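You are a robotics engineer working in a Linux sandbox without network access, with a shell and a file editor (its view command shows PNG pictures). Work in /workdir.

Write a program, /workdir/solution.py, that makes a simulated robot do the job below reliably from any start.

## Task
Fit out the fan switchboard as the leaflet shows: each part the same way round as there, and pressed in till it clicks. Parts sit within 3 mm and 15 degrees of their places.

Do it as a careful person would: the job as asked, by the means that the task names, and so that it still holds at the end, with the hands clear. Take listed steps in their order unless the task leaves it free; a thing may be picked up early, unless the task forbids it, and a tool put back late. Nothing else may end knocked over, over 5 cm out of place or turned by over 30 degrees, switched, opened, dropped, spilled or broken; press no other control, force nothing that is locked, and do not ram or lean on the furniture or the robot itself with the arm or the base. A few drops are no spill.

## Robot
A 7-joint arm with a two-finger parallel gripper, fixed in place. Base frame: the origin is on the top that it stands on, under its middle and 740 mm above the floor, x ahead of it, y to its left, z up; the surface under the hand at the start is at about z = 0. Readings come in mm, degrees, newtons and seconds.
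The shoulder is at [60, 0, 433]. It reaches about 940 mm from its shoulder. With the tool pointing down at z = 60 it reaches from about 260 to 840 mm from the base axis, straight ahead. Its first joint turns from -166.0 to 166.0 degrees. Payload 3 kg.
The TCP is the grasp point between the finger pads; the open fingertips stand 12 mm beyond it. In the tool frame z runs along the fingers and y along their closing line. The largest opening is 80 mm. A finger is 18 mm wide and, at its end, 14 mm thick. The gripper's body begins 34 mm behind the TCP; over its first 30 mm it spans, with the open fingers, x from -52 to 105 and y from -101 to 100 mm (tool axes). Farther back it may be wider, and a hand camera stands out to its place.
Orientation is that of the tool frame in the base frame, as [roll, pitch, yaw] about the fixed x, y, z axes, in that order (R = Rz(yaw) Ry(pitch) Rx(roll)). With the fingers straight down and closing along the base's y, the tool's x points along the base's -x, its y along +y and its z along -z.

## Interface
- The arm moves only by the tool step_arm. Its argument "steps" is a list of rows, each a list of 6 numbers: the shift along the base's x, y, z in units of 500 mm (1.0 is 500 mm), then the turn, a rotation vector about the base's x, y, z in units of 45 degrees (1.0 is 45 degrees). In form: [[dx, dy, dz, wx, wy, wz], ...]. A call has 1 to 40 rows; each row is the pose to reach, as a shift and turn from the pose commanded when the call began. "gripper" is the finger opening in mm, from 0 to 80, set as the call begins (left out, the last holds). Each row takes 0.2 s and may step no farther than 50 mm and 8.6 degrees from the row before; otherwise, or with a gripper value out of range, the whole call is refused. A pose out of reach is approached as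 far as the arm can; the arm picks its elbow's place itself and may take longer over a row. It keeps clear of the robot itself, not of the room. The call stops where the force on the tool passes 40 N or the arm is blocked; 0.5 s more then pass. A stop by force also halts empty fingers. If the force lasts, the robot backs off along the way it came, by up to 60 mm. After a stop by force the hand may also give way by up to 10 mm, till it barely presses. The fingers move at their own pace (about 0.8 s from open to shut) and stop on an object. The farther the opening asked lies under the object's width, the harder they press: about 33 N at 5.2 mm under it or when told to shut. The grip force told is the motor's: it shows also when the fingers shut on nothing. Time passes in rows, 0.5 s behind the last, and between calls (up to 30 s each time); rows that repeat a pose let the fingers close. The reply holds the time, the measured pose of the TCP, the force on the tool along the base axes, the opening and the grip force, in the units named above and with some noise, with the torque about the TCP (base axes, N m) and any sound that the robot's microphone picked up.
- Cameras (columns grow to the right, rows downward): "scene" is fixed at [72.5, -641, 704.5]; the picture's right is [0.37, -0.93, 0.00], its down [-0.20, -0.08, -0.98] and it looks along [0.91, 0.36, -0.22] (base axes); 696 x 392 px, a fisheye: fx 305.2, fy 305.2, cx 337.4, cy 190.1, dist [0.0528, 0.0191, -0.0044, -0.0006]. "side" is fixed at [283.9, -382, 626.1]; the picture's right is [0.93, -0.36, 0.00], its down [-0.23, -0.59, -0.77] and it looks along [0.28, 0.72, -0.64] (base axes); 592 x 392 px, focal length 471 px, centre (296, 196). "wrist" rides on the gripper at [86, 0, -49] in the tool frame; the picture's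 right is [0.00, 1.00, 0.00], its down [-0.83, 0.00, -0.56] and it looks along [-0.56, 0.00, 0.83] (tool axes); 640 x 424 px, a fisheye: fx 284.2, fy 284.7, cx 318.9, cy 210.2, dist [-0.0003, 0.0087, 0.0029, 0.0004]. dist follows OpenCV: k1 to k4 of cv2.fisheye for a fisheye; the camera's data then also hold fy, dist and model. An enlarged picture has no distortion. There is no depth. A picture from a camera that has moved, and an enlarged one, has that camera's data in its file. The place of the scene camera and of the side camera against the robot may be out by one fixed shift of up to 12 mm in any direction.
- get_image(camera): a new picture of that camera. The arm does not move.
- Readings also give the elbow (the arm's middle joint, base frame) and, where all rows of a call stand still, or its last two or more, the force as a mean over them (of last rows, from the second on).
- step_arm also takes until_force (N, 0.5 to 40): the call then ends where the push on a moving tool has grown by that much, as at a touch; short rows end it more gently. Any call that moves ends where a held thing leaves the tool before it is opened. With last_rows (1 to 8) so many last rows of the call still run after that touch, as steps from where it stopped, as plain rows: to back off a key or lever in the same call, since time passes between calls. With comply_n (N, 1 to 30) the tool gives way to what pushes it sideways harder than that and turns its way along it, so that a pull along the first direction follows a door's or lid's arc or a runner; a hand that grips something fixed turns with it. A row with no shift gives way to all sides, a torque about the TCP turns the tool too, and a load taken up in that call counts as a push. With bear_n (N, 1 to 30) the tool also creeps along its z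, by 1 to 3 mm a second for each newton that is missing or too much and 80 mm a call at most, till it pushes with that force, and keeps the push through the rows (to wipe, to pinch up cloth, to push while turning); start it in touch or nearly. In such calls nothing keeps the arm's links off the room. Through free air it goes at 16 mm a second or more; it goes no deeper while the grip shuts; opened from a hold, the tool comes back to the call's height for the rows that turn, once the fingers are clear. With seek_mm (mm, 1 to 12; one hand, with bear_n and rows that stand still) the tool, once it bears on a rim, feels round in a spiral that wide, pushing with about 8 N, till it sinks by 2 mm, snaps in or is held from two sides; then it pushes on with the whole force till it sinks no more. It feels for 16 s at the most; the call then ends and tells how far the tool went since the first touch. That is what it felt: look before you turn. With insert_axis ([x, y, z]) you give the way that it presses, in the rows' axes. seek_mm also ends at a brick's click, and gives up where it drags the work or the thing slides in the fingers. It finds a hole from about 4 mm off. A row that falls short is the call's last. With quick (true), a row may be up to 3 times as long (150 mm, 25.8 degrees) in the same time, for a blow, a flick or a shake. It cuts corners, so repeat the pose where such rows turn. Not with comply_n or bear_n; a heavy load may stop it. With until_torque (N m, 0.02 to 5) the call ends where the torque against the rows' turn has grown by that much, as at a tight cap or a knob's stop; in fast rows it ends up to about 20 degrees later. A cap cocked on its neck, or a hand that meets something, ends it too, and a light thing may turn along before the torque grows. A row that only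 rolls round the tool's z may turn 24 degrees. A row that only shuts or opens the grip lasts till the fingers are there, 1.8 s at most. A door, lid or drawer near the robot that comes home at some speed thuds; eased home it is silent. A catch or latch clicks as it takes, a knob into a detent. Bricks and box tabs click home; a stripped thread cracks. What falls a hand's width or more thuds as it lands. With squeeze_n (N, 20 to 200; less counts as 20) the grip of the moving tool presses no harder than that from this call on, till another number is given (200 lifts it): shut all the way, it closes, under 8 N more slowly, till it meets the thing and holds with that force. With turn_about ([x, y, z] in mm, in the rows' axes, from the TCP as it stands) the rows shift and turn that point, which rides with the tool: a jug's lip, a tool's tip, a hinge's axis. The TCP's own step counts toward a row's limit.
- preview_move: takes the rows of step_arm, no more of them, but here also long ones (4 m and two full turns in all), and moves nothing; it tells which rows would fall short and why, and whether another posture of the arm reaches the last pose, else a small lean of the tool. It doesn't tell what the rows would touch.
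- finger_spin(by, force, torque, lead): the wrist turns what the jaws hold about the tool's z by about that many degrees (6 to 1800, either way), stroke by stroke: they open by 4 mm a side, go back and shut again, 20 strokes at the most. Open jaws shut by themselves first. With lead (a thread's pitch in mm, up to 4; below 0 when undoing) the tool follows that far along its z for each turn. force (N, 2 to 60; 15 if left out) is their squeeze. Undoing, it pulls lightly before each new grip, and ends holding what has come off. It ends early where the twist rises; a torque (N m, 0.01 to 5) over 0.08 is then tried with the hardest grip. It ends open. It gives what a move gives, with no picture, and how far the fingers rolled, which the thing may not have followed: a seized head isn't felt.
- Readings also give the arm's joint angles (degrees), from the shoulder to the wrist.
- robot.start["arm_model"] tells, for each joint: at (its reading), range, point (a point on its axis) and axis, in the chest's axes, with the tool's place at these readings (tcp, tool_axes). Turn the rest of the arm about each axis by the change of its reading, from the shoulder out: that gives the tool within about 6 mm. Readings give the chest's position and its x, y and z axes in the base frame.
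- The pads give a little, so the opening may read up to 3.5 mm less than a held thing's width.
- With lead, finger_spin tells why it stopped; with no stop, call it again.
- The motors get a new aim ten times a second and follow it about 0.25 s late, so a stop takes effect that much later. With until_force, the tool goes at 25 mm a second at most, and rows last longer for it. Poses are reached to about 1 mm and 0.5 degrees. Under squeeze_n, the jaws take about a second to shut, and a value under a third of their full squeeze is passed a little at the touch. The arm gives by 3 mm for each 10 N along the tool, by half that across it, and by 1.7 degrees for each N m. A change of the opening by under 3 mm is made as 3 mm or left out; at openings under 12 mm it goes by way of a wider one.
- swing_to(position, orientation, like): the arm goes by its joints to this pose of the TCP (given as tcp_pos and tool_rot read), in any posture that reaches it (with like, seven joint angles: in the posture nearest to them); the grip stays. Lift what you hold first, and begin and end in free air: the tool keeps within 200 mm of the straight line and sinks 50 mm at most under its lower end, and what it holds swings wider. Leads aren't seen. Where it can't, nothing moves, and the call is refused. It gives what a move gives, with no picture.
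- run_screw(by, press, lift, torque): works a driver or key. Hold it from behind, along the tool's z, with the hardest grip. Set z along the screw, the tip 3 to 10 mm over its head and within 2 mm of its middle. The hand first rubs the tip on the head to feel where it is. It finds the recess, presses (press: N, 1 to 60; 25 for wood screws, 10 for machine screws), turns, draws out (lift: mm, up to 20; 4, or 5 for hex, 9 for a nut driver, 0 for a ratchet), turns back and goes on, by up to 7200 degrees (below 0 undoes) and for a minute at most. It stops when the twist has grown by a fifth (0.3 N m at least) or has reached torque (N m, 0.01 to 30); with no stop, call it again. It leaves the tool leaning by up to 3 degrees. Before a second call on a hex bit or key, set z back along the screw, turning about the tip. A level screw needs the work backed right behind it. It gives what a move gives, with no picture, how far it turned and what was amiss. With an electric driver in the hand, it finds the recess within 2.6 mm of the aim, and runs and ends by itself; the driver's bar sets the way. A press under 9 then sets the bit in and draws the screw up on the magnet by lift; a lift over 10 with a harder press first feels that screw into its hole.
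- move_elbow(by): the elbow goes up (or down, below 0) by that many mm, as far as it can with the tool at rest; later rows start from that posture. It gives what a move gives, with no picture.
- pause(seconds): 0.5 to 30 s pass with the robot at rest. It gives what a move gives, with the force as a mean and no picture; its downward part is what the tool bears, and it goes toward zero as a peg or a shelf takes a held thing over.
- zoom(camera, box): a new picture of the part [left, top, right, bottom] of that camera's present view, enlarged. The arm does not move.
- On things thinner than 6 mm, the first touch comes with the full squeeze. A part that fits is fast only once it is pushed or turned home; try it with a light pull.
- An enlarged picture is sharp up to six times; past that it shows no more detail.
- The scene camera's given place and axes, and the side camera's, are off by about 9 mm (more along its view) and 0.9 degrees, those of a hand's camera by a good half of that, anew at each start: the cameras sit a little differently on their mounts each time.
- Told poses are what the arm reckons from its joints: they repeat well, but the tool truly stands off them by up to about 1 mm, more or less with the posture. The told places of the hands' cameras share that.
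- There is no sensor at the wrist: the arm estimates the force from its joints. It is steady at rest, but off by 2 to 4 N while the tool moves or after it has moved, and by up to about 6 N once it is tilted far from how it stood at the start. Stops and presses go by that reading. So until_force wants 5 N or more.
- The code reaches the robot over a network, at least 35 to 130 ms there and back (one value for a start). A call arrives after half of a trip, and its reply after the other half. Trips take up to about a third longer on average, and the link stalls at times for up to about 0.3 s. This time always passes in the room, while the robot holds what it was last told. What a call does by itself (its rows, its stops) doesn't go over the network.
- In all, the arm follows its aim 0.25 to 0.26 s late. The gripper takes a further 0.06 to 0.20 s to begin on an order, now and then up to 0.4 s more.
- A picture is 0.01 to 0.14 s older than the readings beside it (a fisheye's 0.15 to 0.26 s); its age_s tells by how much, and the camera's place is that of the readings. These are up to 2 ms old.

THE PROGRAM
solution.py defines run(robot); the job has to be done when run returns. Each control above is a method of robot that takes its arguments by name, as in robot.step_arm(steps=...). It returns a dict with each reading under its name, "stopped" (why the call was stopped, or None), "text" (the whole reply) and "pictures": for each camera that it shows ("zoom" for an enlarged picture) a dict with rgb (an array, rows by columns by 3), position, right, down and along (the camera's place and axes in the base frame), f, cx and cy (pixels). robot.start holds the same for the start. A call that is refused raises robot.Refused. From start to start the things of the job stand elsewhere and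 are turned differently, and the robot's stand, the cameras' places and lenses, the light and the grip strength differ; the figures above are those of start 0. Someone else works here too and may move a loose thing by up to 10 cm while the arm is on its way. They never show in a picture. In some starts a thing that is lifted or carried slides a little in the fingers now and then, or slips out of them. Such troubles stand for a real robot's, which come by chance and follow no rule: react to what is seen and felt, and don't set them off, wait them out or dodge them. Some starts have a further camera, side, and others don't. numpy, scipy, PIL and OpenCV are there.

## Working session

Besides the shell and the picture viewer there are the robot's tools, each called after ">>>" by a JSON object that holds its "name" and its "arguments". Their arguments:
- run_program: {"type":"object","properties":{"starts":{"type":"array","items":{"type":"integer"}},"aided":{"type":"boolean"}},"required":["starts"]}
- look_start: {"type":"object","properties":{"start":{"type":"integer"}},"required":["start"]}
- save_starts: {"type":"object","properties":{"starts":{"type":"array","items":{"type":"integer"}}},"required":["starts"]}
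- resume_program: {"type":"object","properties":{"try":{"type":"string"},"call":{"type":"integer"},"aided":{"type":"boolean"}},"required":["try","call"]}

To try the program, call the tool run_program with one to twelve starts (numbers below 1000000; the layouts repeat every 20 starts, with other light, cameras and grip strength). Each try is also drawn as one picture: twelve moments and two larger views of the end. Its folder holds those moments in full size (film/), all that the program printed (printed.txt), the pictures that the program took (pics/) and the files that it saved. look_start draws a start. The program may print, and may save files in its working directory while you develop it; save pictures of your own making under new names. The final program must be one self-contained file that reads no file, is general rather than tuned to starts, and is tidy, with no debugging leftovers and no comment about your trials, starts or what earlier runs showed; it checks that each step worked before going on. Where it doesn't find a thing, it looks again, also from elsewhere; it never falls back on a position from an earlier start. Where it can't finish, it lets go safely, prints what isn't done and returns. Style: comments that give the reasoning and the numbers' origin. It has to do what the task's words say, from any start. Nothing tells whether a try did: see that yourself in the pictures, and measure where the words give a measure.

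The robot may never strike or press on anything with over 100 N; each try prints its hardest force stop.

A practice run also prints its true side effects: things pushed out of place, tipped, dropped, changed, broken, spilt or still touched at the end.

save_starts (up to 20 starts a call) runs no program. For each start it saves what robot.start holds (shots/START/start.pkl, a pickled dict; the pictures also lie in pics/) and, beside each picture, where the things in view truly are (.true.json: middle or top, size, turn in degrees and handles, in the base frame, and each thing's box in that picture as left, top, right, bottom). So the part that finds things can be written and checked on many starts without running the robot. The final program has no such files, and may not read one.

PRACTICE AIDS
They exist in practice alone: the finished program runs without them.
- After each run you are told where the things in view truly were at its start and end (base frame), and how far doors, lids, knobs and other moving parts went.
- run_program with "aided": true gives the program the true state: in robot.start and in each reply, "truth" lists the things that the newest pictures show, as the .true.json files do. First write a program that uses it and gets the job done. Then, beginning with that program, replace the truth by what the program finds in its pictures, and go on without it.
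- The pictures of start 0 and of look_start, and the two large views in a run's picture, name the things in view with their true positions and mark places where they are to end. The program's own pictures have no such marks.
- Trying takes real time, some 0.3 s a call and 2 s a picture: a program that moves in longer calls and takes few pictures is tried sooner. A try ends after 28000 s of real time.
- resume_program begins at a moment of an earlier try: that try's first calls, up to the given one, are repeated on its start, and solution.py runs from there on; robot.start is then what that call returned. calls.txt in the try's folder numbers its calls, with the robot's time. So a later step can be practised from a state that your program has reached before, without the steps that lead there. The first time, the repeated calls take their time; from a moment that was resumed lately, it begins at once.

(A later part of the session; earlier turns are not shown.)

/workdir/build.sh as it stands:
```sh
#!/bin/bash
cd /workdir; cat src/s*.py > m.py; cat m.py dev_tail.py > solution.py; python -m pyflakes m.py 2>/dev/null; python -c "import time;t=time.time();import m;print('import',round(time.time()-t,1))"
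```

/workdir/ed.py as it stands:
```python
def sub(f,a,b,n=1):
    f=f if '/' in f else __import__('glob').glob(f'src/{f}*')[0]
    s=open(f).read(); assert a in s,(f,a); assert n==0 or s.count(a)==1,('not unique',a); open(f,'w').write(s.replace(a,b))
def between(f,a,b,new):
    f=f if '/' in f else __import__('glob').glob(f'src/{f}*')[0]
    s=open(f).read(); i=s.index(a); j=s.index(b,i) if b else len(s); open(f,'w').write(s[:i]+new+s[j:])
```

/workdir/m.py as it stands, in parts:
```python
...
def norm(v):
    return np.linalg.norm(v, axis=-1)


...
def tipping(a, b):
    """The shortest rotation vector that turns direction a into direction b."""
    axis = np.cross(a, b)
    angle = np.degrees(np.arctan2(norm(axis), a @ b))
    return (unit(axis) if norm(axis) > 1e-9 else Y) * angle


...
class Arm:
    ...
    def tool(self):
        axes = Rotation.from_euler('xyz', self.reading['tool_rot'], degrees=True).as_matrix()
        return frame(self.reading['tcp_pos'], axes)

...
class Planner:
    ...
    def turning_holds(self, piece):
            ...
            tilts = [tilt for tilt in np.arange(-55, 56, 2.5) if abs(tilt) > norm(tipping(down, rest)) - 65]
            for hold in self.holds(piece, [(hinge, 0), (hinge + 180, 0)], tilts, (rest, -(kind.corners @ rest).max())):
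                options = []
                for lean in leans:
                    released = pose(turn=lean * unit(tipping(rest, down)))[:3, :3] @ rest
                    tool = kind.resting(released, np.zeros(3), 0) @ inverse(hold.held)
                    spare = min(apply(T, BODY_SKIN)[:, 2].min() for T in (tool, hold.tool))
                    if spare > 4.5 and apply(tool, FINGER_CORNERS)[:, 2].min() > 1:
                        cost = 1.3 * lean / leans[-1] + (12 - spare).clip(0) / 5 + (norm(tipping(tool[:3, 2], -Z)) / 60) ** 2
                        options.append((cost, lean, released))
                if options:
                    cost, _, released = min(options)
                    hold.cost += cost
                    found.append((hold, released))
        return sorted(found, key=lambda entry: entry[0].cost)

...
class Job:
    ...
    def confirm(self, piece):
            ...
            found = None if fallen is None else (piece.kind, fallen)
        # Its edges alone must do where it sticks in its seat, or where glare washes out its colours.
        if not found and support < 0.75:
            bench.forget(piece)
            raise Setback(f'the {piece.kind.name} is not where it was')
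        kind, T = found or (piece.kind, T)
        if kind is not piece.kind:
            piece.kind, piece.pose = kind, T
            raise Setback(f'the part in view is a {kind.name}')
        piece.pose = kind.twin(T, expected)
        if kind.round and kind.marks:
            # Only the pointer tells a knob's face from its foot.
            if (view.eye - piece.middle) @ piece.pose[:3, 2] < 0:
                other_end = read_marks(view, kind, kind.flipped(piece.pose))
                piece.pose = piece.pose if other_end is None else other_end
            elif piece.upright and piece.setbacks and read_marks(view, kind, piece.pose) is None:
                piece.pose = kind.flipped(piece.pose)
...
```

```bash
cd /workdir && python - <<'E'
from ed import *
sub('s6',"""                        cost = 1.3 * lean / leans[-1] + (12 - spare).clip(0) / 5 + (norm(tipping(tool[:3, 2], -Z)) / 60) ** 2
""","""                        tilt = norm(tipping(tool[:3, 2], -Z))
                        cost = 1.3 * lean / leans[-1] + (12 - spare).clip(0) / 5 + (tilt / 60) ** 2
""")
sub('s7',"f'the part in view is a {kind.name}'","f'the part in view is the {kind.name}'")
E
./build.sh; ls -t *.py | head -30; cat rp.py; cat sm.py; cat lg.sh; du -sh /workdir; df -h /workdir | tail -1
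```

```text
import 0.5
solution.py
m.py
dev_tail.py
rp.py
t_route.py
e5.py
t1.py
t2.py
e4.py
sm.py
e3.py
e2.py
e1.py
t_plan.py
t_hand.py
ed.py
t_scan.py
t_sh.py
t_board.py
t_col.py
t_marks.py
lay.py
shapes_fit.py
zchk.py
fitlib.py
p6.py
p5.py
kin.py
p4.py
geo.py
"""Replay helpers."""
import pickle,cv2,numpy as np,glob
import m
from m import *
def calls(d):
    if not d.startswith('runs'): d=glob.glob(f'runs/{d}')[0]
    out=[]
    with open(d+'/calls.pkl','rb') as f:
        while True:
            try: out.append(pickle.load(f))
            except (EOFError,pickle.UnpicklingError): break
    return out
def decoded(r):
    r=dict(r); r['pictures']={k:dict(p,rgb=cv2.imdecode(p['rgb'],1)) for k,p in r['pictures'].items()}; return r
def toolof(r): return frame(r['tcp_pos'],Rotation.from_euler('xyz',r['tool_rot'],degrees=True).as_matrix())
def views(d,mount=np.eye(4),only=None):
    V={}; C=calls(d); cam=inverse(toolof(C[0][2]))@camera_pose(C[0][2]['pictures']['wrist'])
    for n,(name,kw,r) in enumerate(C):
        if isinstance(r,str): continue
        if 'tcp_pos' in r: last=r
        if name in('zoom','get_image') and (only is None or n in only):
            p=list(decoded(r)['pictures'].values())[0]; p['position']=apply(toolof(last),cam[:3,3]); V[n]=View(p,toolof(last),last['width'],mount)
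    return V
class End(BaseException): pass
class Replay:
    class Refused(Exception): pass
    def __init__(s,d,stop=10**9): s.c=calls(d); s.n=0; s.start=decoded(s.c[0][2]); s.stop=stop
    def __getattr__(s,name):
        def call(**kw):
            s.n+=1
            if s.n>=len(s.c) or s.n>s.stop: raise End()
            nm,k,r=s.c[s.n]
            if nm!=name: print('DIVERGED at',s.n,nm,name); raise End()
            if isinstance(r,str): raise s.Refused(r)
            return decoded(r)
        return call
def draw(v,items,gain=1.3):
    im=(255*(v.picture['rgb'][:,:,::-1]/255.)**(1/gain)).astype(np.uint8).copy()
    for solids,T,*bl in items:
        P,N=v.outline(solids,T,bl[0] if bl else ())
        if len(P)<2: continue
        fine=max(.35,1.2*v.pixel_size(P.mean(0))); ok=abs(nearest_edges(v,P,N,2*fine))<fine
        for u,o in zip(v.pixels(P),ok): cv2.circle(im,(int(u[0]*16),int(u[1]*16)),20,(0,255,255) if o else (0,0,255),-1,cv2.LINE_AA,4)
    return im
def tile(ims,n,out='v/a.png',s=1):
    ims=[cv2.resize(i,(640,640)) if i.shape[:2]!=ims[0].shape[:2] else i for i in ims]
    ims=[cv2.copyMakeBorder(i,0,640-i.shape[0],0,640-i.shape[1],0) for i in ims]
    while len(ims)%n: ims.append(np.zeros_like(ims[0]))
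    M=np.vstack([np.hstack(ims[i:i+n]) for i in range(0,len(ims),n)])
    cv2.imwrite(out,cv2.resize(M,None,fx=s,fy=s,interpolation=cv2.INTER_AREA))
np.set_printoptions(suppress=True,precision=2,linewidth=170)
NAMES={'white switch module':SWITCH,'red indicator module':INDICATOR,'ivory fuse holder':HOLDER,'green fuse carrier':CARRIER,'cream fan regulator':REGULATOR,'grey dimmer module':DIMMER,'white socket module':SOCKET,'black dimmer knob':BLACK_KNOB,'blue regulator knob':BLUE_KNOB}
def true_poses(s):
    """(kind,[candidate poses]) of the start layout"""
    import tr
    out=[]
    for t in tr.truth(s%20):
        if t['name'] in NAMES:
            k=NAMES[t['name']]; h=k.corners[:,2].max(); c=[]
            for f in ((0,180) if t['tilt'] else (0,)):
                for g in ((0,180) if t['tilt'] and k is SWITCH else (0,)):
                    c.append(pose(t['centre'],(t['yaw']+f)*Z)@pose(turn=t['tilt']*Y)@pose((0,0,-h/2),g*Z))
            out.append((k,c))
    return out
import zlib
def state(d,n):
    f=[f for f in sorted(glob.glob(f'runs/{d}/ck_*')) if int(f[-6:-2])<=n][-1]
    S=pickle.loads(zlib.decompress(open(f,'rb').read()))
    def P(e):
        p=Piece(KINDS[e[0]],None); p.__dict__.update(e[1]); return p
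    b=Bench(); b.furnish(S['board'],S['leaflet']); b.bare,b.clutter=S["bare"],S["clutter"].astype(np.float32)
    b.loose=[P(e) for e in S['loose']]; b.fitted={s:P(e) for s,e in S['fitted'].items()}
    return b,S['mount']
def dd(a,b):
    D=inverse(a)@b; return f'{D[:3,3]} {turn_of(D)}'

def some_views(d,ns,mount):
    V={}
    with open(glob.glob(f'runs/{d}')[0]+'/calls.pkl','rb') as f:
        for n in range(max(ns)+1):
            name,kw,r=pickle.load(f)
            if isinstance(r,str): continue
            if n==0: cam=inverse(toolof(r))@camera_pose(r['pictures']['wrist'])
            if 'tcp_pos' in r: last=r
            if n in ns:
                p=list(decoded(r)['pictures'].values())[0]; p['position']=apply(toolof(last),cam[:3,3]); V[n]=View(p,toolof(last),last['width'],mount)
    return V
"""summary of runs: setbacks and odd numbers"""
import sys,glob,re
for pat in sys.argv[1:]:
  for d in sorted(glob.glob(f'runs/{pat}*')):
    try: L=open(d+'/log.txt').read().split('\n')
    except FileNotFoundError: continue
    print('##',d,sum(l.startswith('==') for l in L),'moves',sum('verify' in l and 'SETBACK' not in l for l in L),'fitted',sum('PREVIEW' in l for l in L),'pv',L[-2][6:],[l[l.find('mount'):] for l in L if l.startswith('survey')])
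    seen={}; cnt=0
    for l in L:
        odd='SETBACK' in l or 'REFUSED' in l or 'Error' in l or ('PRINT' in l and ('Not fitted' in l or 'to be seen' in l))
        odd|='call' in l and (('stopped' in l and 'changed by as much' not in l and 'it sank' not in l) or ('heard' in l and 'snap' not in l))
        if l.strip().startswith('press') and 'True' not in l: odd=True
        m=re.search(r'first touch: \[(.*?), (.*?),',l)
        if m and (float(m[1])**2+float(m[2])**2)**.5>2.6: odd=True
        m=re.search(r'in hand \[(.*?)\] \[(.*?)\]',l)
        if m and (max(map(abs,map(float,m[1].split())))>2 or max(map(abs,map(float,m[2].split())))>4): odd=True
        odd|='NOCLICK' in l
        key=re.sub(r'[-0-9.]+','',l)[:70]; seen[key]=seen.get(key,0)+1
        if odd and seen[key]<4 or (odd and 'SETBACK' not in l and 'PRINT' not in l and 'REF' not in l and 'left the' not in l and cnt<25): cnt+=1; print('  ',re.sub(r' +',' ',l).replace('the tool went since the first touch','went')[:190])
#!/bin/bash
# compact log
grep -v -e ' swing ' runs/$1*/log.txt -h | sed -e 's/; the commanded.*//; s/stopped in row \([0-9]*\): the force on the tool changed.*/touch r\1/; s/np.float64//; s/array//; s/the tool went since the first touch/went/; s/stopped in row 10: it sank.*/sank/; s/  */ /g' | cut -c1-${2:-200}
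3.1G	/workdir
/dev/vda        252G  4.5G   77G   6% /
```

```bash
cd /workdir && echo 0 > drops.txt && ./build.sh && rm -rf src_020 && cp -r src src_020
```

```text
import 0.4
```

>>> {"name": "run_program", "arguments": {"starts": [46,47,49,50,51,52,53,54,55,57]}}

```text
start 46: the program ran to its end; ended at 1152 s after 662 calls; force stops 0; side effects: none; picture: runs/020_start46/film.png
truly, at the start (base frame, mm): white switch module middle [700.0, 118.0, 11.0], turned 106.0 degrees; white switch module middle [469.0, 279.0, 11.0], turned 63.0 degrees; white switch module middle [501.0, 357.0, 11.0], turned -44.0 degrees; white switch module middle [674.0, 253.0, 11.0], turned 114.0 degrees; red indicator module middle [538.0, 423.0, 11.0], turned 0.0 degrees; ivory fuse holder middle [605.0, 340.0, 11.0], turned -138.0 degrees; cream fan regulator middle [299.0, 178.0, 20.0], turned -72.0 degrees; grey dimmer module middle [517.0, -69.0, 11.0], turned 133.0 degrees; white socket module middle [586.0, 11.0, 15.0], turned 48.0 degrees; green fuse carrier middle [750.0, 181.0, 8.0], turned 103.0 degrees; blue regulator knob middle [345.0, 51.0, 8.0], turned 158.0 degrees; black dimmer knob middle [346.0, -10.0, 8.0], turned -135.0 degrees; fan switchboard middle [518.0, 118.0, 23.0], turned -135.0 degrees
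truly, at the end (base frame, mm): white switch module middle [554.0, 104.0, 42.0], turned -134.0 degrees; white switch module middle [597.0, 146.0, 42.0], turned -135.0 degrees; white switch module middle [575.0, 125.0, 42.0], turned -134.0 degrees; white switch module middle [533.0, 83.0, 42.0], turned -134.0 degrees; red indicator module middle [512.0, 61.0, 41.0], turned -135.0 degrees; ivory fuse holder middle [491.0, 40.0, 39.0], turned -134.0 degrees; cream fan regulator middle [537.0, 189.0, 44.0], turned -135.0 degrees; grey dimmer module middle [493.0, 144.0, 44.0], turned 46.0 degrees; white socket module middle [448.0, 99.0, 39.0], turned -135.0 degrees; green fuse carrier middle [491.0, 40.0, 57.0], turned -134.0 degrees; blue regulator knob middle [537.0, 189.0, 63.0], turned -135.0 degrees; black dimmer knob middle [493.0, 144.0, 63.0], turned 151.0 degrees; fan switchboard middle [518.0, 119.0, 23.0], turned -135.0 degrees; leaflet middle [692.0, -113.0, 133.0], turned -132.0 degrees
All parts are fitted.
calls 662 cpu 63

start 47: the program ran to its end; ended at 1099 s after 609 calls; force stops 0; side effects: none; picture: runs/020_start47/film.png
truly, at the start (base frame, mm): white switch module middle [717.0, 198.0, 11.0], turned -178.0 degrees; white switch module middle [353.0, 388.0, 11.0], turned -166.0 degrees; white switch module middle [822.0, 365.0, 11.0], turned -78.0 degrees; white switch module middle [516.0, 382.0, 11.0], turned 43.0 degrees; red indicator module middle [338.0, 266.0, 11.0], turned -104.0 degrees; ivory fuse holder middle [688.0, 357.0, 11.0], turned 78.0 degrees; cream fan regulator middle [505.0, -9.0, 20.0], turned 107.0 degrees; grey dimmer module middle [293.0, -19.0, 11.0], turned 141.0 degrees;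 white socket module middle [412.0, 43.0, 15.0], turned 125.0 degrees; green fuse carrier middle [492.0, 455.0, 8.0], turned 151.0 degrees; blue regulator knob middle [284.0, 145.0, 8.0], turned 87.0 degrees; black dimmer knob middle [211.0, 189.0, 8.0], turned 94.0 degrees; fan switchboard middle [518.0, 189.0, 23.0], turned -135.0 degrees; leaflet middle [736.0, -17.0, 133.0], turned -136.0 degrees
truly, at the end (base frame, mm): white switch module middle [554.0, 173.0, 42.0], turned -135.0 degrees; white switch module middle [597.0, 215.0, 42.0], turned -134.0 degrees; white switch module middle [533.0, 152.0, 42.0], turned -135.0 degrees; white switch module middle [575.0, 194.0, 42.0], turned -135.0 degrees; red indicator module middle [512.0, 130.0, 41.0], turned 45.0 degrees; ivory fuse holder middle [491.0, 109.0, 39.0], turned -135.0 degrees; cream fan regulator middle [537.0, 257.0, 44.0], turned -135.0 degrees; grey dimmer module middle [493.0, 213.0, 44.0], turned 45.0 degrees; white socket module middle [448.0, 168.0, 39.0], turned -135.0 degrees; green fuse carrier middle [491.0, 109.0, 57.0], turned -135.0 degrees; blue regulator knob middle [537.0, 257.0, 63.0], turned -134.0 degrees; black dimmer knob middle [493.0, 213.0, 63.0], turned 137.0 degrees; fan switchboard middle [518.0, 187.0, 23.0], turned -135.0 degrees; leaflet middle [736.0, -17.0, 133.0], turned -136.0 degrees
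Step 2: the white switch is not where it was.
All parts are fitted.
calls 609 cpu 67

start 49: the program ran to its end; ended at 1131 s after 658 calls; force stops 0; side effects: none; picture: runs/020_start49/film.png
truly, at the start (base frame, mm): white switch module middle [741.0, 87.0, 11.0], turned 109.0 degrees; white switch module middle [707.0, 232.0, 11.0], turned 64.0 degrees; white switch module middle [703.0, 368.0, 11.0], turned 87.0 degrees; white switch module middle [445.0, 331.0, 11.0], turned 39.0 degrees; red indicator module middle [584.0, 330.0, 11.0], turned -145.0 degrees; ivory fuse holder middle [584.0, 512.0, 11.0], turned 65.0 degrees; cream fan regulator middle [311.0, 264.0, 20.0], turned 89.0 degrees; grey dimmer module middle [255.0, 95.0, 11.0], turned 43.0 degrees; white socket module middle [233.0, 182.0, 15.0], turned 110.0 degrees; green fuse carrier middle [624.0, 97.0, 8.0], turned 4.0 degrees; blue regulator knob middle [442.0, -97.0, 8.0], turned -177.0 degrees; black dimmer knob middle [234.0, -123.0, 8.0], turned -98.0 degrees; fan switchboard middle [448.0, 118.0, 23.0], turned -135.0 degrees
truly, at the end (base frame, mm): white switch module middle [505.0, 123.0, 42.0], turned -135.0 degrees; white switch module middle [483.0, 102.0, 42.0], turned -135.0 degrees; white switch module middle [462.0, 81.0, 42.0], turned -135.0 degrees; white switch module middle [526.0, 145.0, 42.0], turned -135.0 degrees; red indicator module middle [441.0, 60.0, 41.0], turned 45.0 degrees; ivory fuse holder middle [419.0, 39.0, 39.0], turned 45.0 degrees; cream fan regulator middle [467.0, 187.0, 44.0], turned -135.0 degrees; grey dimmer module middle [422.0, 143.0, 44.0], turned -136.0 degrees; white socket module middle [377.0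, 98.0, 39.0], turned -135.0 degrees; green fuse carrier middle [419.0, 39.0, 57.0], turned 45.0 degrees; blue regulator knob middle [467.0, 187.0, 63.0], turned -135.0 degrees; black dimmer knob middle [422.0, 143.0, 63.0], turned -22.0 degrees; fan switchboard middle [447.0, 117.0, 23.0], turned -135.0 degrees; leaflet middle [606.0, -144.0, 133.0], turned -135.0 degrees
All parts are fitted.
calls 658 cpu 72

start 50: the program ran to its end; ended at 1302 s after 743 calls; force stops 0; side effects: none; picture: runs/020_start50/film.png
truly, at the start (base frame, mm): white switch module middle [577.0, 179.0, 11.0], turned 21.0 degrees; white switch module middle [318.0, 87.0, 11.0], turned 106.0 degrees; white switch module middle [597.0, 384.0, 11.0], turned 103.0 degrees; white switch module middle [786.0, 317.0, 11.0], turned 170.0 degrees; red indicator module middle [408.0, 241.0, 11.0], turned 79.0 degrees; ivory fuse holder middle [342.0, 281.0, 11.0], turned 154.0 degrees; cream fan regulator middle [255.0, 133.0, 20.0], turned -123.0 degrees; grey dimmer module middle [310.0, -96.0, 11.0], turned -146.0 degrees; white socket module middle [549.0, -61.0, 15.0], turned -62.0 degrees; green fuse carrier middle [634.0, 81.0, 8.0], turned 159.0 degrees; blue regulator knob middle [261.0, -281.0, 8.0], turned 34.0 degrees; black dimmer knob middle [342.0, -179.0, 8.0], turned -3.0 degrees; leaflet middle [650.0, -168.0, 133.0], turned -135.0 degrees; fan switchboard middle [448.0, 47.0, 23.0], turned -135.0 degrees
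truly, at the end (base frame, mm): white switch module middle [505.0, 53.0, 42.0], turned -134.0 degrees; white switch module middle [526.0, 74.0, 42.0], turned -135.0 degrees; white switch module middle [483.0, 32.0, 42.0], turned -134.0 degrees; white switch module middle [462.0, 10.0, 42.0], turned -135.0 degrees; red indicator module middle [441.0, -11.0, 41.0], turned 45.0 degrees; ivory fuse holder middle [420.0, -32.0, 39.0], turned 46.0 degrees; cream fan regulator middle [466.0, 117.0, 44.0], turned -135.0 degrees; grey dimmer module middle [422.0, 72.0, 44.0], turned -134.0 degrees; white socket module middle [377.0, 27.0, 39.0], turned -135.0 degrees; green fuse carrier middle [420.0, -32.0, 57.0], turned 46.0 degrees; blue regulator knob middle [466.0, 117.0, 63.0], turned -136.0 degrees; black dimmer knob middle [422.0, 72.0, 63.0], turned 41.0 degrees; fan switchboard middle [447.0, 46.0, 23.0], turned -135.0 degrees; leaflet middle [650.0, -168.0, 133.0], turned -135.0 degrees
Step 7: the arm stopped in row 9: the held thing left the tool.
Step 7: the arm stopped in row 24: the held thing left the tool.
All parts are fitted.
calls 743 cpu 83

start 51: the program ran to its end; ended at 1200 s after 658 calls; force stops 0; side effects: none; picture: runs/020_start51/film.png
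truly, at the start (base frame, mm): white switch module middle [619.0, 353.0, 11.0], turned -139.0 degrees; white switch module middle [370.0, 268.0, 11.0], turned 65.0 degrees; white switch module middle [759.0, 445.0, 11.0], turned -107.0 degrees; white switch module middle [430.0, 415.0, 11.0], turned 36.0 degrees; red indicator module middle [663.0, 238.0, 11.0], turned -139.0 degrees; ivory fuse holder middle [659.0, 449.0, 11.0], turned -114.0 degrees; cream fan regulator middle [394.0, -70.0, 20.0], turned -137.0 degrees; grey dimmer module middle [530.0, 30.0, 12.0], turned 121.0 degrees; white socket module middle [269.0, -156.0, 15.0], turned -169.0 degrees; green fuse carrier middle [741.0, 322.0, 8.0], turned -95.0 degrees; blue regulator knob middle [212.0, -16.0, 8.0], turned -118.0 degrees; black dimmer knob middle [401.0, 10.0, 8.0], turned -24.0 degrees; leaflet middle [610.0, -104.0, 133.0], turned -136.0 degrees; fan switchboard middle [483.0, 153.0, 23.0], turned -135.0 degrees
truly, at the end (base frame, mm): white switch module middle [519.0, 138.0, 42.0], turned -135.0 degrees; white switch module middle [561.0, 180.0, 42.0], turned -135.0 degrees; white switch module middle [498.0, 116.0, 42.0], turned -135.0 degrees; white switch module middle [540.0, 159.0, 42.0], turned -134.0 degrees; red indicator module middle [476.0, 95.0, 41.0], turned -135.0 degrees; ivory fuse holder middle [455.0, 74.0, 39.0], turned -135.0 degrees; cream fan regulator middle [502.0, 222.0, 44.0], turned -134.0 degrees; grey dimmer module middle [457.0, 178.0, 44.0], turned 45.0 degrees; white socket module middle [413.0, 134.0, 39.0], turned -135.0 degrees; green fuse carrier middle [455.0, 74.0, 57.0], turned -135.0 degrees; blue regulator knob middle [502.0, 222.0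, 63.0], turned -137.0 degrees; black dimmer knob middle [457.0, 178.0, 63.0], turned -69.0 degrees; fan switchboard middle [483.0, 152.0, 23.0], turned -135.0 degrees; leaflet middle [610.0, -104.0, 133.0], turned -136.0 degrees
All parts are fitted.
calls 658 cpu 70

start 52: the program ran to its end; ended at 2240 s after 1237 calls; force stops 1, the hardest at 40 N; side effects: none; picture: runs/020_start52/film.png
truly, at the start (base frame, mm): white switch module middle [790.0, -257.0, 11.0], turned 145.0 degrees; white switch module middle [497.0, -75.0, 11.0], turned 100.0 degrees; white switch module middle [279.0, -368.0, 11.0], turned -138.0 degrees; white switch module middle [666.0, -134.0, 11.0], turned -178.0 degrees; red indicator module middle [659.0, -42.0, 11.0], turned 31.0 degrees; ivory fuse holder middle [684.0, -260.0, 11.0], turned -158.0 degrees; cream fan regulator middle [124.0, -408.0, 20.0], turned -146.0 degrees; grey dimmer module middle [129.0, -255.0, 11.0], turned -73.0 degrees; white socket module middle [238.0, -275.0, 15.0], turned 157.0 degrees; green fuse carrier middle [502.0, -379.0, 8.0], turned -99.0 degrees; blue regulator knob middle [394.0, -374.0, 8.0], turned -130.0 degrees; black dimmer knob middle [353.0, -80.0, 8.0], turned -8.0 degrees; leaflet middle [426.0, -522.0, 133.0], turned -178.0 degrees; fan switchboard middle [450.0, -233.0, 23.0], turned 180.0 degrees; red scrap tray middle [-15.0, -203.0, 12.0], turned 180.0 degrees
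truly, at the end (base frame, mm): white switch module middle [435.0, -269.0, 42.0], turned -179.0 degrees; white switch module middle [465.0, -269.0, 42.0], turned -179.0 degrees; white switch module middle [525.0, -268.0, 42.0], turned -179.0 degrees; white switch module middle [495.0, -269.0, 42.0], turned -179.0 degrees; red indicator module middle [405.0, -269.0, 41.0], turned -179.0 degrees; ivory fuse holder middle [375.0, -270.0, 39.0], turned -180.0 degrees; cream fan regulator middle [512.0, -196.0, 44.0], turned -179.0 degrees; grey dimmer module middle [449.0, -197.0, 44.0], turned 0.0 degrees; white socket module middle [386.0, -197.0, 39.0], turned -180.0 degrees; green fuse carrier middle [375.0, -270.0, 57.0], turned -180.0 degrees; blue regulator knob middle [512.0, -196.0, 63.0], turned -179.0 degrees; black dimmer knob middle [449.0, -197.0, 63.0], turned -146.0 degrees; fan switchboard middle [450.0, -233.0, 23.0], turned -179.0 degrees; leaflet middle [426.0, -522.0, 133.0], turned -178.0 degrees
Step 3: the part in view is the ivory fuse holder.
Step 3: the arm stopped in row 1: the held thing left the tool.
Step 3: the arm stopped in row 22: the held thing left the tool.
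Step 3: the arm stopped in row 12: the held thing left the tool.
Step 3: the arm stopped in row 14: the held thing left the tool.
Step 9: the fingers did not close on the grey dimmer as planned.
Step 10: the white socket is not where it was.
Step 11: the black dimmer knob is not in the fingers as planned.
All parts are fitted.
calls 1237 cpu 262

start 53: the program ran to its end; ended at 1249 s after 682 calls; force stops 0; side effects: none; picture: runs/020_start53/film.png
truly, at the start (base frame, mm): white switch module middle [376.0, 313.0, 11.0], turned -173.0 degrees; white switch module middle [776.0, 221.0, 11.0], turned -175.0 degrees; white switch module middle [604.0, -1.0, 11.0], turned -157.0 degrees; white switch module middle [583.0, 268.0, 11.0], turned -40.0 degrees; red indicator module middle [713.0, 136.0, 11.0], turned 24.0 degrees; ivory fuse holder middle [844.0, 107.0, 11.0], turned -49.0 degrees; cream fan regulator middle [542.0, -82.0, 20.0], turned -146.0 degrees; grey dimmer module middle [380.0, -128.0, 11.0], turned 111.0 degrees; white socket module middle [669.0, 56.0, 15.0], turned -72.0 degrees; green fuse carrier middle [479.0, 262.0, 8.0], turned 93.0 degrees; blue regulator knob middle [223.0, -38.0, 8.0], turned 59.0 degrees; black dimmer knob middle [442.0, -149.0, 8.0], turned 139.0 degrees; fan switchboard middle [483.0, 83.0, 23.0], turned -135.0 degrees
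truly, at the end (base frame, mm): white switch module middle [561.0, 110.0, 42.0], turned -135.0 degrees; white switch module middle [498.0, 46.0, 42.0], turned -134.0 degrees; white switch module middle [540.0, 89.0, 42.0], turned -134.0 degrees; white switch module middle [519.0, 68.0, 42.0], turned -134.0 degrees; red indicator module middle [477.0, 25.0, 41.0], turned -134.0 degrees; ivory fuse holder middle [456.0, 4.0, 39.0], turned -135.0 degrees; cream fan regulator middle [501.0, 152.0, 44.0], turned -135.0 degrees; grey dimmer module middle [457.0, 107.0, 44.0], turned 46.0 degrees; white socket module middle [413.0, 63.0, 39.0], turned -135.0 degrees; green fuse carrier middle [456.0, 4.0, 57.0], turned 46.0 degrees; blue regulator knob middle [501.0, 152.0, 63.0], turned -136.0 degrees; black dimmer knob middle [457.0, 107.0, 63.0], turned -145.0 degrees; fan switchboard middle [483.0, 82.0, 23.0], turned -135.0 degrees; leaflet middle [694.0, -129.0, 133.0], turned -135.0 degrees
Step 5: the fingers did not close on the red indicator as planned.
All parts are fitted.
calls 682 cpu 69

start 54: the program ran to its end; ended at 1026 s after 578 calls; force stops 0; side effects: none; picture: runs/020_start54/film.png
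truly, at the start (base frame, mm): white switch module middle [712.0, 280.0, 11.0], turned -66.0 degrees; white switch module middle [663.0, 124.0, 11.0], turned -96.0 degrees; white switch module middle [715.0, 182.0, 11.0], turned -10.0 degrees; white switch module middle [500.0, 237.0, 11.0], turned -26.0 degrees; red indicator module middle [617.0, 194.0, 11.0], turned -159.0 degrees; ivory fuse holder middle [564.0, 273.0, 11.0], turned 21.0 degrees; cream fan regulator middle [261.0, -32.0, 20.0], turned 159.0 degrees; grey dimmer module middle [363.0, 224.0, 11.0], turned 60.0 degrees; white socket module middle [527.0, -82.0, 15.0], turned 180.0 degrees; green fuse carrier middle [440.0, 204.0, 8.0], turned -94.0 degrees; blue regulator knob middle [441.0, -183.0, 8.0], turned 43.0 degrees; black dimmer knob middle [288.0, 135.0, 8.0], turned -177.0 degrees; fan switchboard middle [448.0, 47.0, 23.0], turned -135.0 degrees
truly, at the end (base frame, mm): white switch module middle [462.0, 11.0, 42.0], turned -135.0 degrees; white switch module middle [504.0, 53.0, 42.0], turned -135.0 degrees; white switch module middle [483.0, 32.0, 42.0], turned -135.0 degrees; white switch module middle [525.0, 74.0, 42.0], turned -134.0 degrees; red indicator module middle [441.0, -11.0, 41.0], turned 46.0 degrees; ivory fuse holder middle [419.0, -32.0, 39.0], turned 45.0 degrees; cream fan regulator middle [466.0, 117.0, 44.0], turned -135.0 degrees; grey dimmer module middle [422.0, 72.0, 44.0], turned -135.0 degrees; white socket module middle [377.0, 28.0, 39.0], turned -135.0 degrees; green fuse carrier middle [419.0, -32.0, 57.0], turned 45.0 degrees; blue regulator knob middle [466.0, 117.0, 63.0], turned -135.0 degrees; black dimmer knob middle [422.0, 72.0, 63.0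], turned -13.0 degrees; fan switchboard middle [447.0, 47.0, 23.0], turned -135.0 degrees; leaflet middle [646.0, -168.0, 133.0], turned -135.0 degrees
All parts are fitted.
calls 578 cpu 56

start 55: the program ran to its end; ended at 1176 s after 698 calls; force stops 0; side effects: none; picture: runs/020_start55/film.png
truly, at the start (base frame, mm): white switch module middle [304.0, 141.0, 11.0], turned 157.0 degrees; white switch module middle [462.0, 340.0, 11.0], turned -32.0 degrees; white switch module middle [640.0, 99.0, 11.0], turned 1.0 degrees; white switch module middle [424.0, 195.0, 11.0], turned 144.0 degrees; red indicator module middle [776.0, 105.0, 11.0], turned 172.0 degrees; ivory fuse holder middle [738.0, 279.0, 11.0], turned 129.0 degrees; cream fan regulator middle [342.0, -187.0, 20.0], turned 75.0 degrees; grey dimmer module middle [246.0, -160.0, 11.0], turned 148.0 degrees; white socket module middle [488.0, -110.0, 15.0], turned 167.0 degrees; green fuse carrier middle [578.0, 171.0, 8.0], turned 68.0 degrees; blue regulator knob middle [187.0, 109.0, 8.0], turned 139.0 degrees; black dimmer knob middle [195.0, -201.0, 8.0], turned -162.0 degrees; leaflet middle [659.0, -164.0, 133.0], turned -135.0 degrees; fan switchboard middle [448.0, 47.0, 23.0], turned -135.0 degrees
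truly, at the end (base frame, mm): white switch module middle [525.0, 75.0, 42.0], turned -135.0 degrees; white switch module middle [482.0, 33.0, 42.0], turned -135.0 degrees; white switch module middle [461.0, 11.0, 42.0], turned -135.0 degrees; white switch module middle [504.0, 54.0, 42.0], turned -135.0 degrees; red indicator module middle [440.0, -10.0, 41.0], turned 45.0 degrees; ivory fuse holder middle [419.0, -31.0, 39.0], turned -135.0 degrees; cream fan regulator middle [465.0, 117.0, 44.0], turned -135.0 degrees; grey dimmer module middle [421.0, 73.0, 44.0], turned -134.0 degrees; white socket module middle [376.0, 28.0, 39.0], turned -135.0 degrees; green fuse carrier middle [419.0, -32.0, 57.0], turned -135.0 degrees; blue regulator knob middle [465.0, 117.0, 63.0], turned -134.0 degrees; black dimmer knob middle [421.0, 73.0, 63.0], turned 155.0 degrees; fan switchboard middle [446.0, 47.0, 23.0], turned -135.0 degrees; leaflet middle [659.0, -164.0, 133.0], turned -135.0 degrees
All parts are fitted.
calls 698 cpu 76

start 57: the program ran to its end; ended at 2333 s after 1300 calls; force stops 0; side effects: none; picture: runs/020_start57/film.png
truly, at the start (base frame, mm): white switch module middle [59.0, 533.0, 11.0], turned -124.0 degrees; white switch module middle [242.0, 697.0, 11.0], turned 137.0 degrees; white switch module middle [151.0, 627.0, 11.0], turned -82.0 degrees; white switch module middle [321.0, 668.0, 11.0], turned 114.0 degrees; red indicator module middle [328.0, 761.0, 11.0], turned 152.0 degrees; ivory fuse holder middle [85.0, 742.0, 11.0], turned -146.0 degrees; cream fan regulator middle [219.0, 240.0, 20.0], turned -93.0 degrees; grey dimmer module middle [296.0, 178.0, 11.0], turned 168.0 degrees; white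 socket module middle [55.0, 306.0, 15.0], turned -28.0 degrees; green fuse carrier middle [246.0, 775.0, 8.0], turned 93.0 degrees; blue regulator knob middle [440.0, 125.0, 8.0], turned 129.0 degrees; black dimmer knob middle [44.0, 382.0, 8.0], turned 61.0 degrees
truly, at the end (base frame, mm): white switch module middle [268.0, 525.0, 42.0], turned -90.0 degrees; white switch module middle [268.0, 435.0, 42.0], turned -90.0 degrees; white switch module middle [268.0, 495.0, 42.0], turned -89.0 degrees; white switch module middle [268.0, 465.0, 42.0], turned -90.0 degrees; red indicator module middle [268.0, 405.0, 41.0], turned -89.0 degrees; ivory fuse holder middle [269.0, 375.0, 39.0], turned -89.0 degrees; cream fan regulator middle [196.0, 513.0, 44.0], turned -90.0 degrees; grey dimmer module middle [196.0, 450.0, 44.0], turned 91.0 degrees; white socket module middle [197.0, 387.0, 39.0], turned -89.0 degrees; green fuse carrier middle [269.0, 375.0, 58.0], turned -89.0 degrees; blue regulator knob middle [196.0, 513.0, 63.0], turned -92.0 degrees; black dimmer knob middle [196.0, 450.0, 63.0], turned -127.0 degrees; fan switchboard middle [232.0, 450.0, 23.0], turned -90.0 degrees; leaflet middle [513.0, 425.0, 133.0], turned -85.0 degrees
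Step 1: the part in view is the ivory fuse holder.
Step 1: the arm stopped in row 9: the held thing left the tool.
Step 2: the arm stopped in row 1: the held thing left the tool.
Step 9: the grey dimmer is not where it was.
Step 11: the black dimmer knob does not go in.
Step 11: the arm stopped in row 25: the held thing left the tool.
Step 11: the black dimmer knob does not go in.
Step 11: the arm stopped in row 27: the held thing left the tool.
Step 11: the black dimmer knob does not go in.
All parts are fitted.
calls 1300 cpu 174
```

```bash
cd /workdir && python sm.py 020 | cut -c1-190 | head -90
```

```text
## runs/020_start46 25 moves 12 fitted 0 pv calls 662 cpu 63 ['mount [-4.8 -3.8  4.5] [-0.2 -0.4 -0.4] 12 parts leaflet [ 693.3 -110.     0. ] up1.00 y-42']
## runs/020_start47 24 moves 12 fitted 4 pv calls 609 cpu 67 ['mount [ -5.9 -10.3   7.6] [ 0.2 -0.1 -0.2] 12 parts leaflet [736.4 -16.7   0. ] up1.00 y-46']
    SETBACK 120 in confirm the white switch is not where it was
## runs/020_start49 26 moves 12 fitted 0 pv calls 658 cpu 72 ['mount [-1.6 -2.5  1. ] [-0.1  0.3  0.2] 12 parts leaflet [ 603.8 -144.7    0. ] up1.00 y-45']
## runs/020_start50 30 moves 12 fitted 0 pv calls 743 cpu 83 ['mount [ 3.6  3.4 -6.8] [-0.3 -0.3 -0.6] 12 parts leaflet [ 651.5 -165.8    0. ] up1.00 y-45']
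    call 438 t 774.4 {} [610.1, 231.2, 65.2] F [0.9, -3.6, -1.6] w 0.0 stopped in row 9: the held thing left the tool; the commanded pose is now the measured one
    SETBACK 438 in travel the arm stopped in row 9: the held thing left the tool
    call 457 t 807.7 {} [590.7, 208.7, 42.8] F [2.2, -0.6, 0.3] w 0.0 stopped in row 24: the held thing left the tool; the commanded pose is now the measured on
    SETBACK 457 in travel the arm stopped in row 24: the held thing left the tool
    line_up 514 in hand [ 0.8 -0.4 -3.3] [ 0.2 -5.5 0.3] [0.76, 0.99] home [ 3.2 -0.2 31.8] [-0.5 -5.7 0.1]
    line_up 732 in hand [-0.3 -0.4 -2.9] [-1. -0.6 -2. ] [0.98, 0.97] home [ 1.1 0.2 31.8] [ 0. -1.3 -2.2]
## runs/020_start51 26 moves 12 fitted 0 pv calls 658 cpu 70 ['mount [-3.4  2.3  7.8] [ 0.2 -0.3  0.2] 12 parts leaflet [ 613.3 -102.7    0. ] up1.00 y-46']
## runs/020_start52 46 moves 12 fitted 0 pv calls 1237 cpu 262 ['mount [-1.1 -4.6  6.1] [ 0.1 -0.2  0. ] 10 parts leaflet [ 432.4 -518.3    0. ] up1.00 y-88']
    line_up 132 in hand [ 0.5 0.2 -3.7] [-0.1 -0.6 -0.1] [0.88, 0.88] home [-0.4 -0.2 41.9] [-0. -0.6 0. ]
    SETBACK 196 in confirm the part in view is the ivory fuse holder
    call 262 t 455.5 {} [511.7, -20.4, 80.1] F [-0.6, -1.2, -1.0] w 0.0 stopped in row 1: the held thing left the tool; the commanded pose is now the measured one
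    SETBACK 262 in travel the arm stopped in row 1: the held thing left the tool
    call 453 t 804.3 {} [508.0, -21.7, 50.8] F [-0.2, -0.6, -0.5] w 0.0 stopped in row 22: the held thing left the tool; the commanded pose is now the measured on
    SETBACK 453 in travel the arm stopped in row 22: the held thing left the tool
    call 496 t 882.5 {} [510.2, -27.3, 65.5] F [1.0, -1.9, -1.3] w 0.0 stopped in row 12: the held thing left the tool; the commanded pose is now the measured on
    SETBACK 496 in travel the arm stopped in row 12: the held thing left the tool
    line_up 594 in hand [ 0.4 0.2 -2.4] [ 0.1 -0.3 0. ] [0.92, 0.92] home [-0.4 0.5 42.2] [ 0.2 -0.1 -0.2]
    SETBACK 915 in take the fingers did not close on the grey dimmer as planned
    SETBACK 982 in confirm the white socket is not where it was
    call 1150 t 2070.3 {'until_force': 8} [449.0, -195.8, 81.9] F [0.2, -0.3, -0.5] w 17.3 stopped in row 3: the force on the tool passed its limit at 40 N (the readings are from af
    call 1152 t 2088.4 {'bear_n': 30, 'seek_mm': 3} [448.1, -199.1, 79.9] F [3.5, 1.3, 5.6] w 17.2 went: [-0.9, -3.1, -1.9]
    press 1160 False [ 0.3 0.1 -3. ] [-0.2 -0.3 0.1] F [-1.8, 0.7, 7.7]
    SETBACK 1164 in carry the black dimmer knob is not in the fingers as planned
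    line_up 1223 in hand [-0.3 -0.6 -2.1] [-0.6 0.9 -2.1] [1.0, 0.96] home [-0.9 0.8 33.4] [-0.1 -1. -2.1]
## runs/020_start53 26 moves 12 fitted 0 pv calls 682 cpu 69 ['mount [ 7.2 -0.1 -9.6] [-0.1  0.5 -0.4] 12 parts leaflet [ 692.7 -131.9    0. ] up1.00 y-45']
    SETBACK 342 in take the fingers did not close on the red indicator as planned
    line_up 492 in hand [5. 0.3 1.4] [ 0. -11.6 -0. ] [0.72, 0.9] home [ 0.4 0.7 35.2] [ -0.2 -11.6 0.5]
    call 496 t 912.7 {'bear_n': 30, 'seek_mm': 3} [450.2, 0.9, 77.5] F [-1.4, -0.7, 5.6] w 31.1 went: [-3.5, -4.0, -1.7]|stopped in row 10: it sank and bears again, or is held from two sides
    press 497 False [ 3.2 0.1 -9. ] [ 0.7 -1. -0.3] F [0.0, -0.1, 1.5]
    line_up 502 in hand [-9.4 0.3 -2.2] [-0.1 11.8 -0.1] [0.68, 0.79] home [10.3 0.7 28.7] [ 0. 12.1 0.2]
    call 506 t 927.8 {'bear_n': 30, 'seek_mm': 3} [453.8, 3.8, 70.4] F [-0.9, 0.0, 3.9] w 31.1 went: [2.1, 2.4, -9.8]|heard: snap|stopped in row 10: it sank and bears again, or is held from 
## runs/020_start54 23 moves 12 fitted 0 pv calls 578 cpu 56 ['mount [-1.6  2.9  3.1] [-0.3  0.6 -0.6] 12 parts leaflet [ 643.  -170.8    0. ] up1.00 y-46']
## runs/020_start55 27 moves 12 fitted 0 pv calls 698 cpu 76 ['mount [ 3.3  3.2 -4.8] [ 0.7  0.3 -0.5] 12 parts leaflet [ 659.5 -167.7    0. ] up1.00 y-45']
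## runs/020_start57 49 moves 12 fitted 0 pv calls 1300 cpu 174 ['mount [-8.8  0.1 -4.4] [ 0.2 -0.3 -0. ] 11 parts leaflet [512.1 427.9   0. ] up1.00 y6']
    SETBACK 73 in confirm the part in view is the ivory fuse holder
    call 113 t 197.8 {} [21.4, 522.9, 66.2] F [0.0, 0.2, 2.4] w 6.7 stopped in row 9: the held thing left the tool; the commanded pose is now the measured one
    SETBACK 113 in travel the arm stopped in row 9: the held thing left the tool
    call 188 t 323.1 {} [87.8, 609.1, 81.9] F [-0.9, -1.0, 2.2] w 0.0 stopped in row 1: the held thing left the tool; the commanded pose is now the measured one
    SETBACK 188 in travel the arm stopped in row 1: the held thing left the tool
    line_up 342 in hand [ 0.8 0.2 -2.9] [ 0. -1. 0.1] [0.79, 0.77] home [ 0.4 0.7 42.3] [ 0.1 -1. 0.1]
    line_up 633 in hand [ 0.3 -0.3 -1.4] [-0. 4.2 -0. ] [0.67, 0.98] home [ 1.6 0.8 33.4] [-0.2 -4.3 0.1]
    line_up 655 in hand [-0.1 0.1 -6.4] [0.3 0.3 0. ] [0.65, 0.87] home [-0.5 -0.3 38.5] [-0.4 -0.4 -0.3]
    SETBACK 685 in confirm the grey dimmer is not where it was
    call 840 t 1476.0 {'bear_n': 30, 'seek_mm': 3} [198.0, 450.7, 81.4] F [-1.7, 0.5, 7.7] w 16.8 went: [2.7, 2.0, -0.2]
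    press 841 False [-2.5 -2.7 -8.7] [-0.3 0.1 0.2] F [-1.2, -1.4, 2.0]
    call 850 t 1502.1 {'bear_n': 30, 'seek_mm': 3} [198.0, 449.4, 81.2] F [-0.9, 3.2, 7.8] w 16.8 went: [3.2, 0.3, -0.1]
    press 851 False [-0.3 -2.8 -8.3] [-0.2 -0.2 -0.1] F [-0.9, 1.6, 4.0]
    call 860 t 1528.0 {'bear_n': 30, 'seek_mm': 3} [197.7, 447.9, 81.1] F [-1.1, 2.8, 7.7] w 16.8 went: [2.8, -1.3, -0.1]
    press 861 False [ 0.5 -2.4 -8.5] [0.2 0.1 0. ] F [-1.6, 1.7, 3.6]
    SETBACK 862 in fit the black dimmer knob does not go in
    call 941 t 1666.2 {} [16.9, 459.0, 66.3] F [-2.7, -1.0, 2.0] w 0.0 stopped in row 25: the held thing left the tool; the commanded pose is now the measured on
    SETBACK 941 in travel the arm stopped in row 25: the held thing left the tool
    call 1025 t 1819.9 {'bear_n': 30, 'seek_mm': 3} [195.9, 446.1, 82.0] F [1.5, 2.0, 10.0] w 16.8 went: [0.1, -3.3, 0.0]
    press 1026 False [ 3.8 -1.1 -8.9] [-0.3 -0.1 0.1] F [-0.9, 1.9, 4.2]
    call 1035 t 1845.7 {'bear_n': 30, 'seek_mm': 3} [197.7, 450.4, 82.0] F [-4.9, 1.4, 7.5] w 16.8 went: [2.5, 1.0, 0.0]
    press 1036 False [-1.1 -2.8 -8.6] [ 0.2 0.1 -0.3] F [-2.7, 0.6, 3.4]
    call 1045 t 1871.4 {'bear_n': 30, 'seek_mm': 3} [198.5, 449.6, 81.8] F [-3.6, 1.1, 7.6] w 16.8 went: [3.2, 0.3, 0.0]
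    press 1046 False [-0.3 -3.5 -8.5] [ 0. -0. 0.1] F [-2.0, -0.4, 3.6]
    SETBACK 1047 in fit the black dimmer knob does not go in
    line_up 1135 in hand [-1.4 1.2 -4.2] [-2.3 -4.1 -0. ] [0.67, 0.83] home [-1. 0.9 30.8] [-0. -4.7 -0.2]
    press 1140 False [ 0.8 -3.2 -8. ] [-0.2 0.2 -0. ] F [-1.6, 0.8, 4.0]
    press 1150 False [-2.3 -1.3 -8.5] [-0.2 -0. -0.1] F [-2.7, 1.0, 3.7]
    press 1160 False [-0.6 -3. -8.2] [-0.1 -0.1 0.1] F [-3.5, 2.5, 3.3]
    SETBACK 1161 in fit the black dimmer knob does not go in
    line_up 1289 in hand [ 0.1 0.3 -2. ] [-0.9 -1.6 4.3] [0.98, 0.97] home [-0.1 -0.6 32.8] [-0.2 -1.7 4.3]
```

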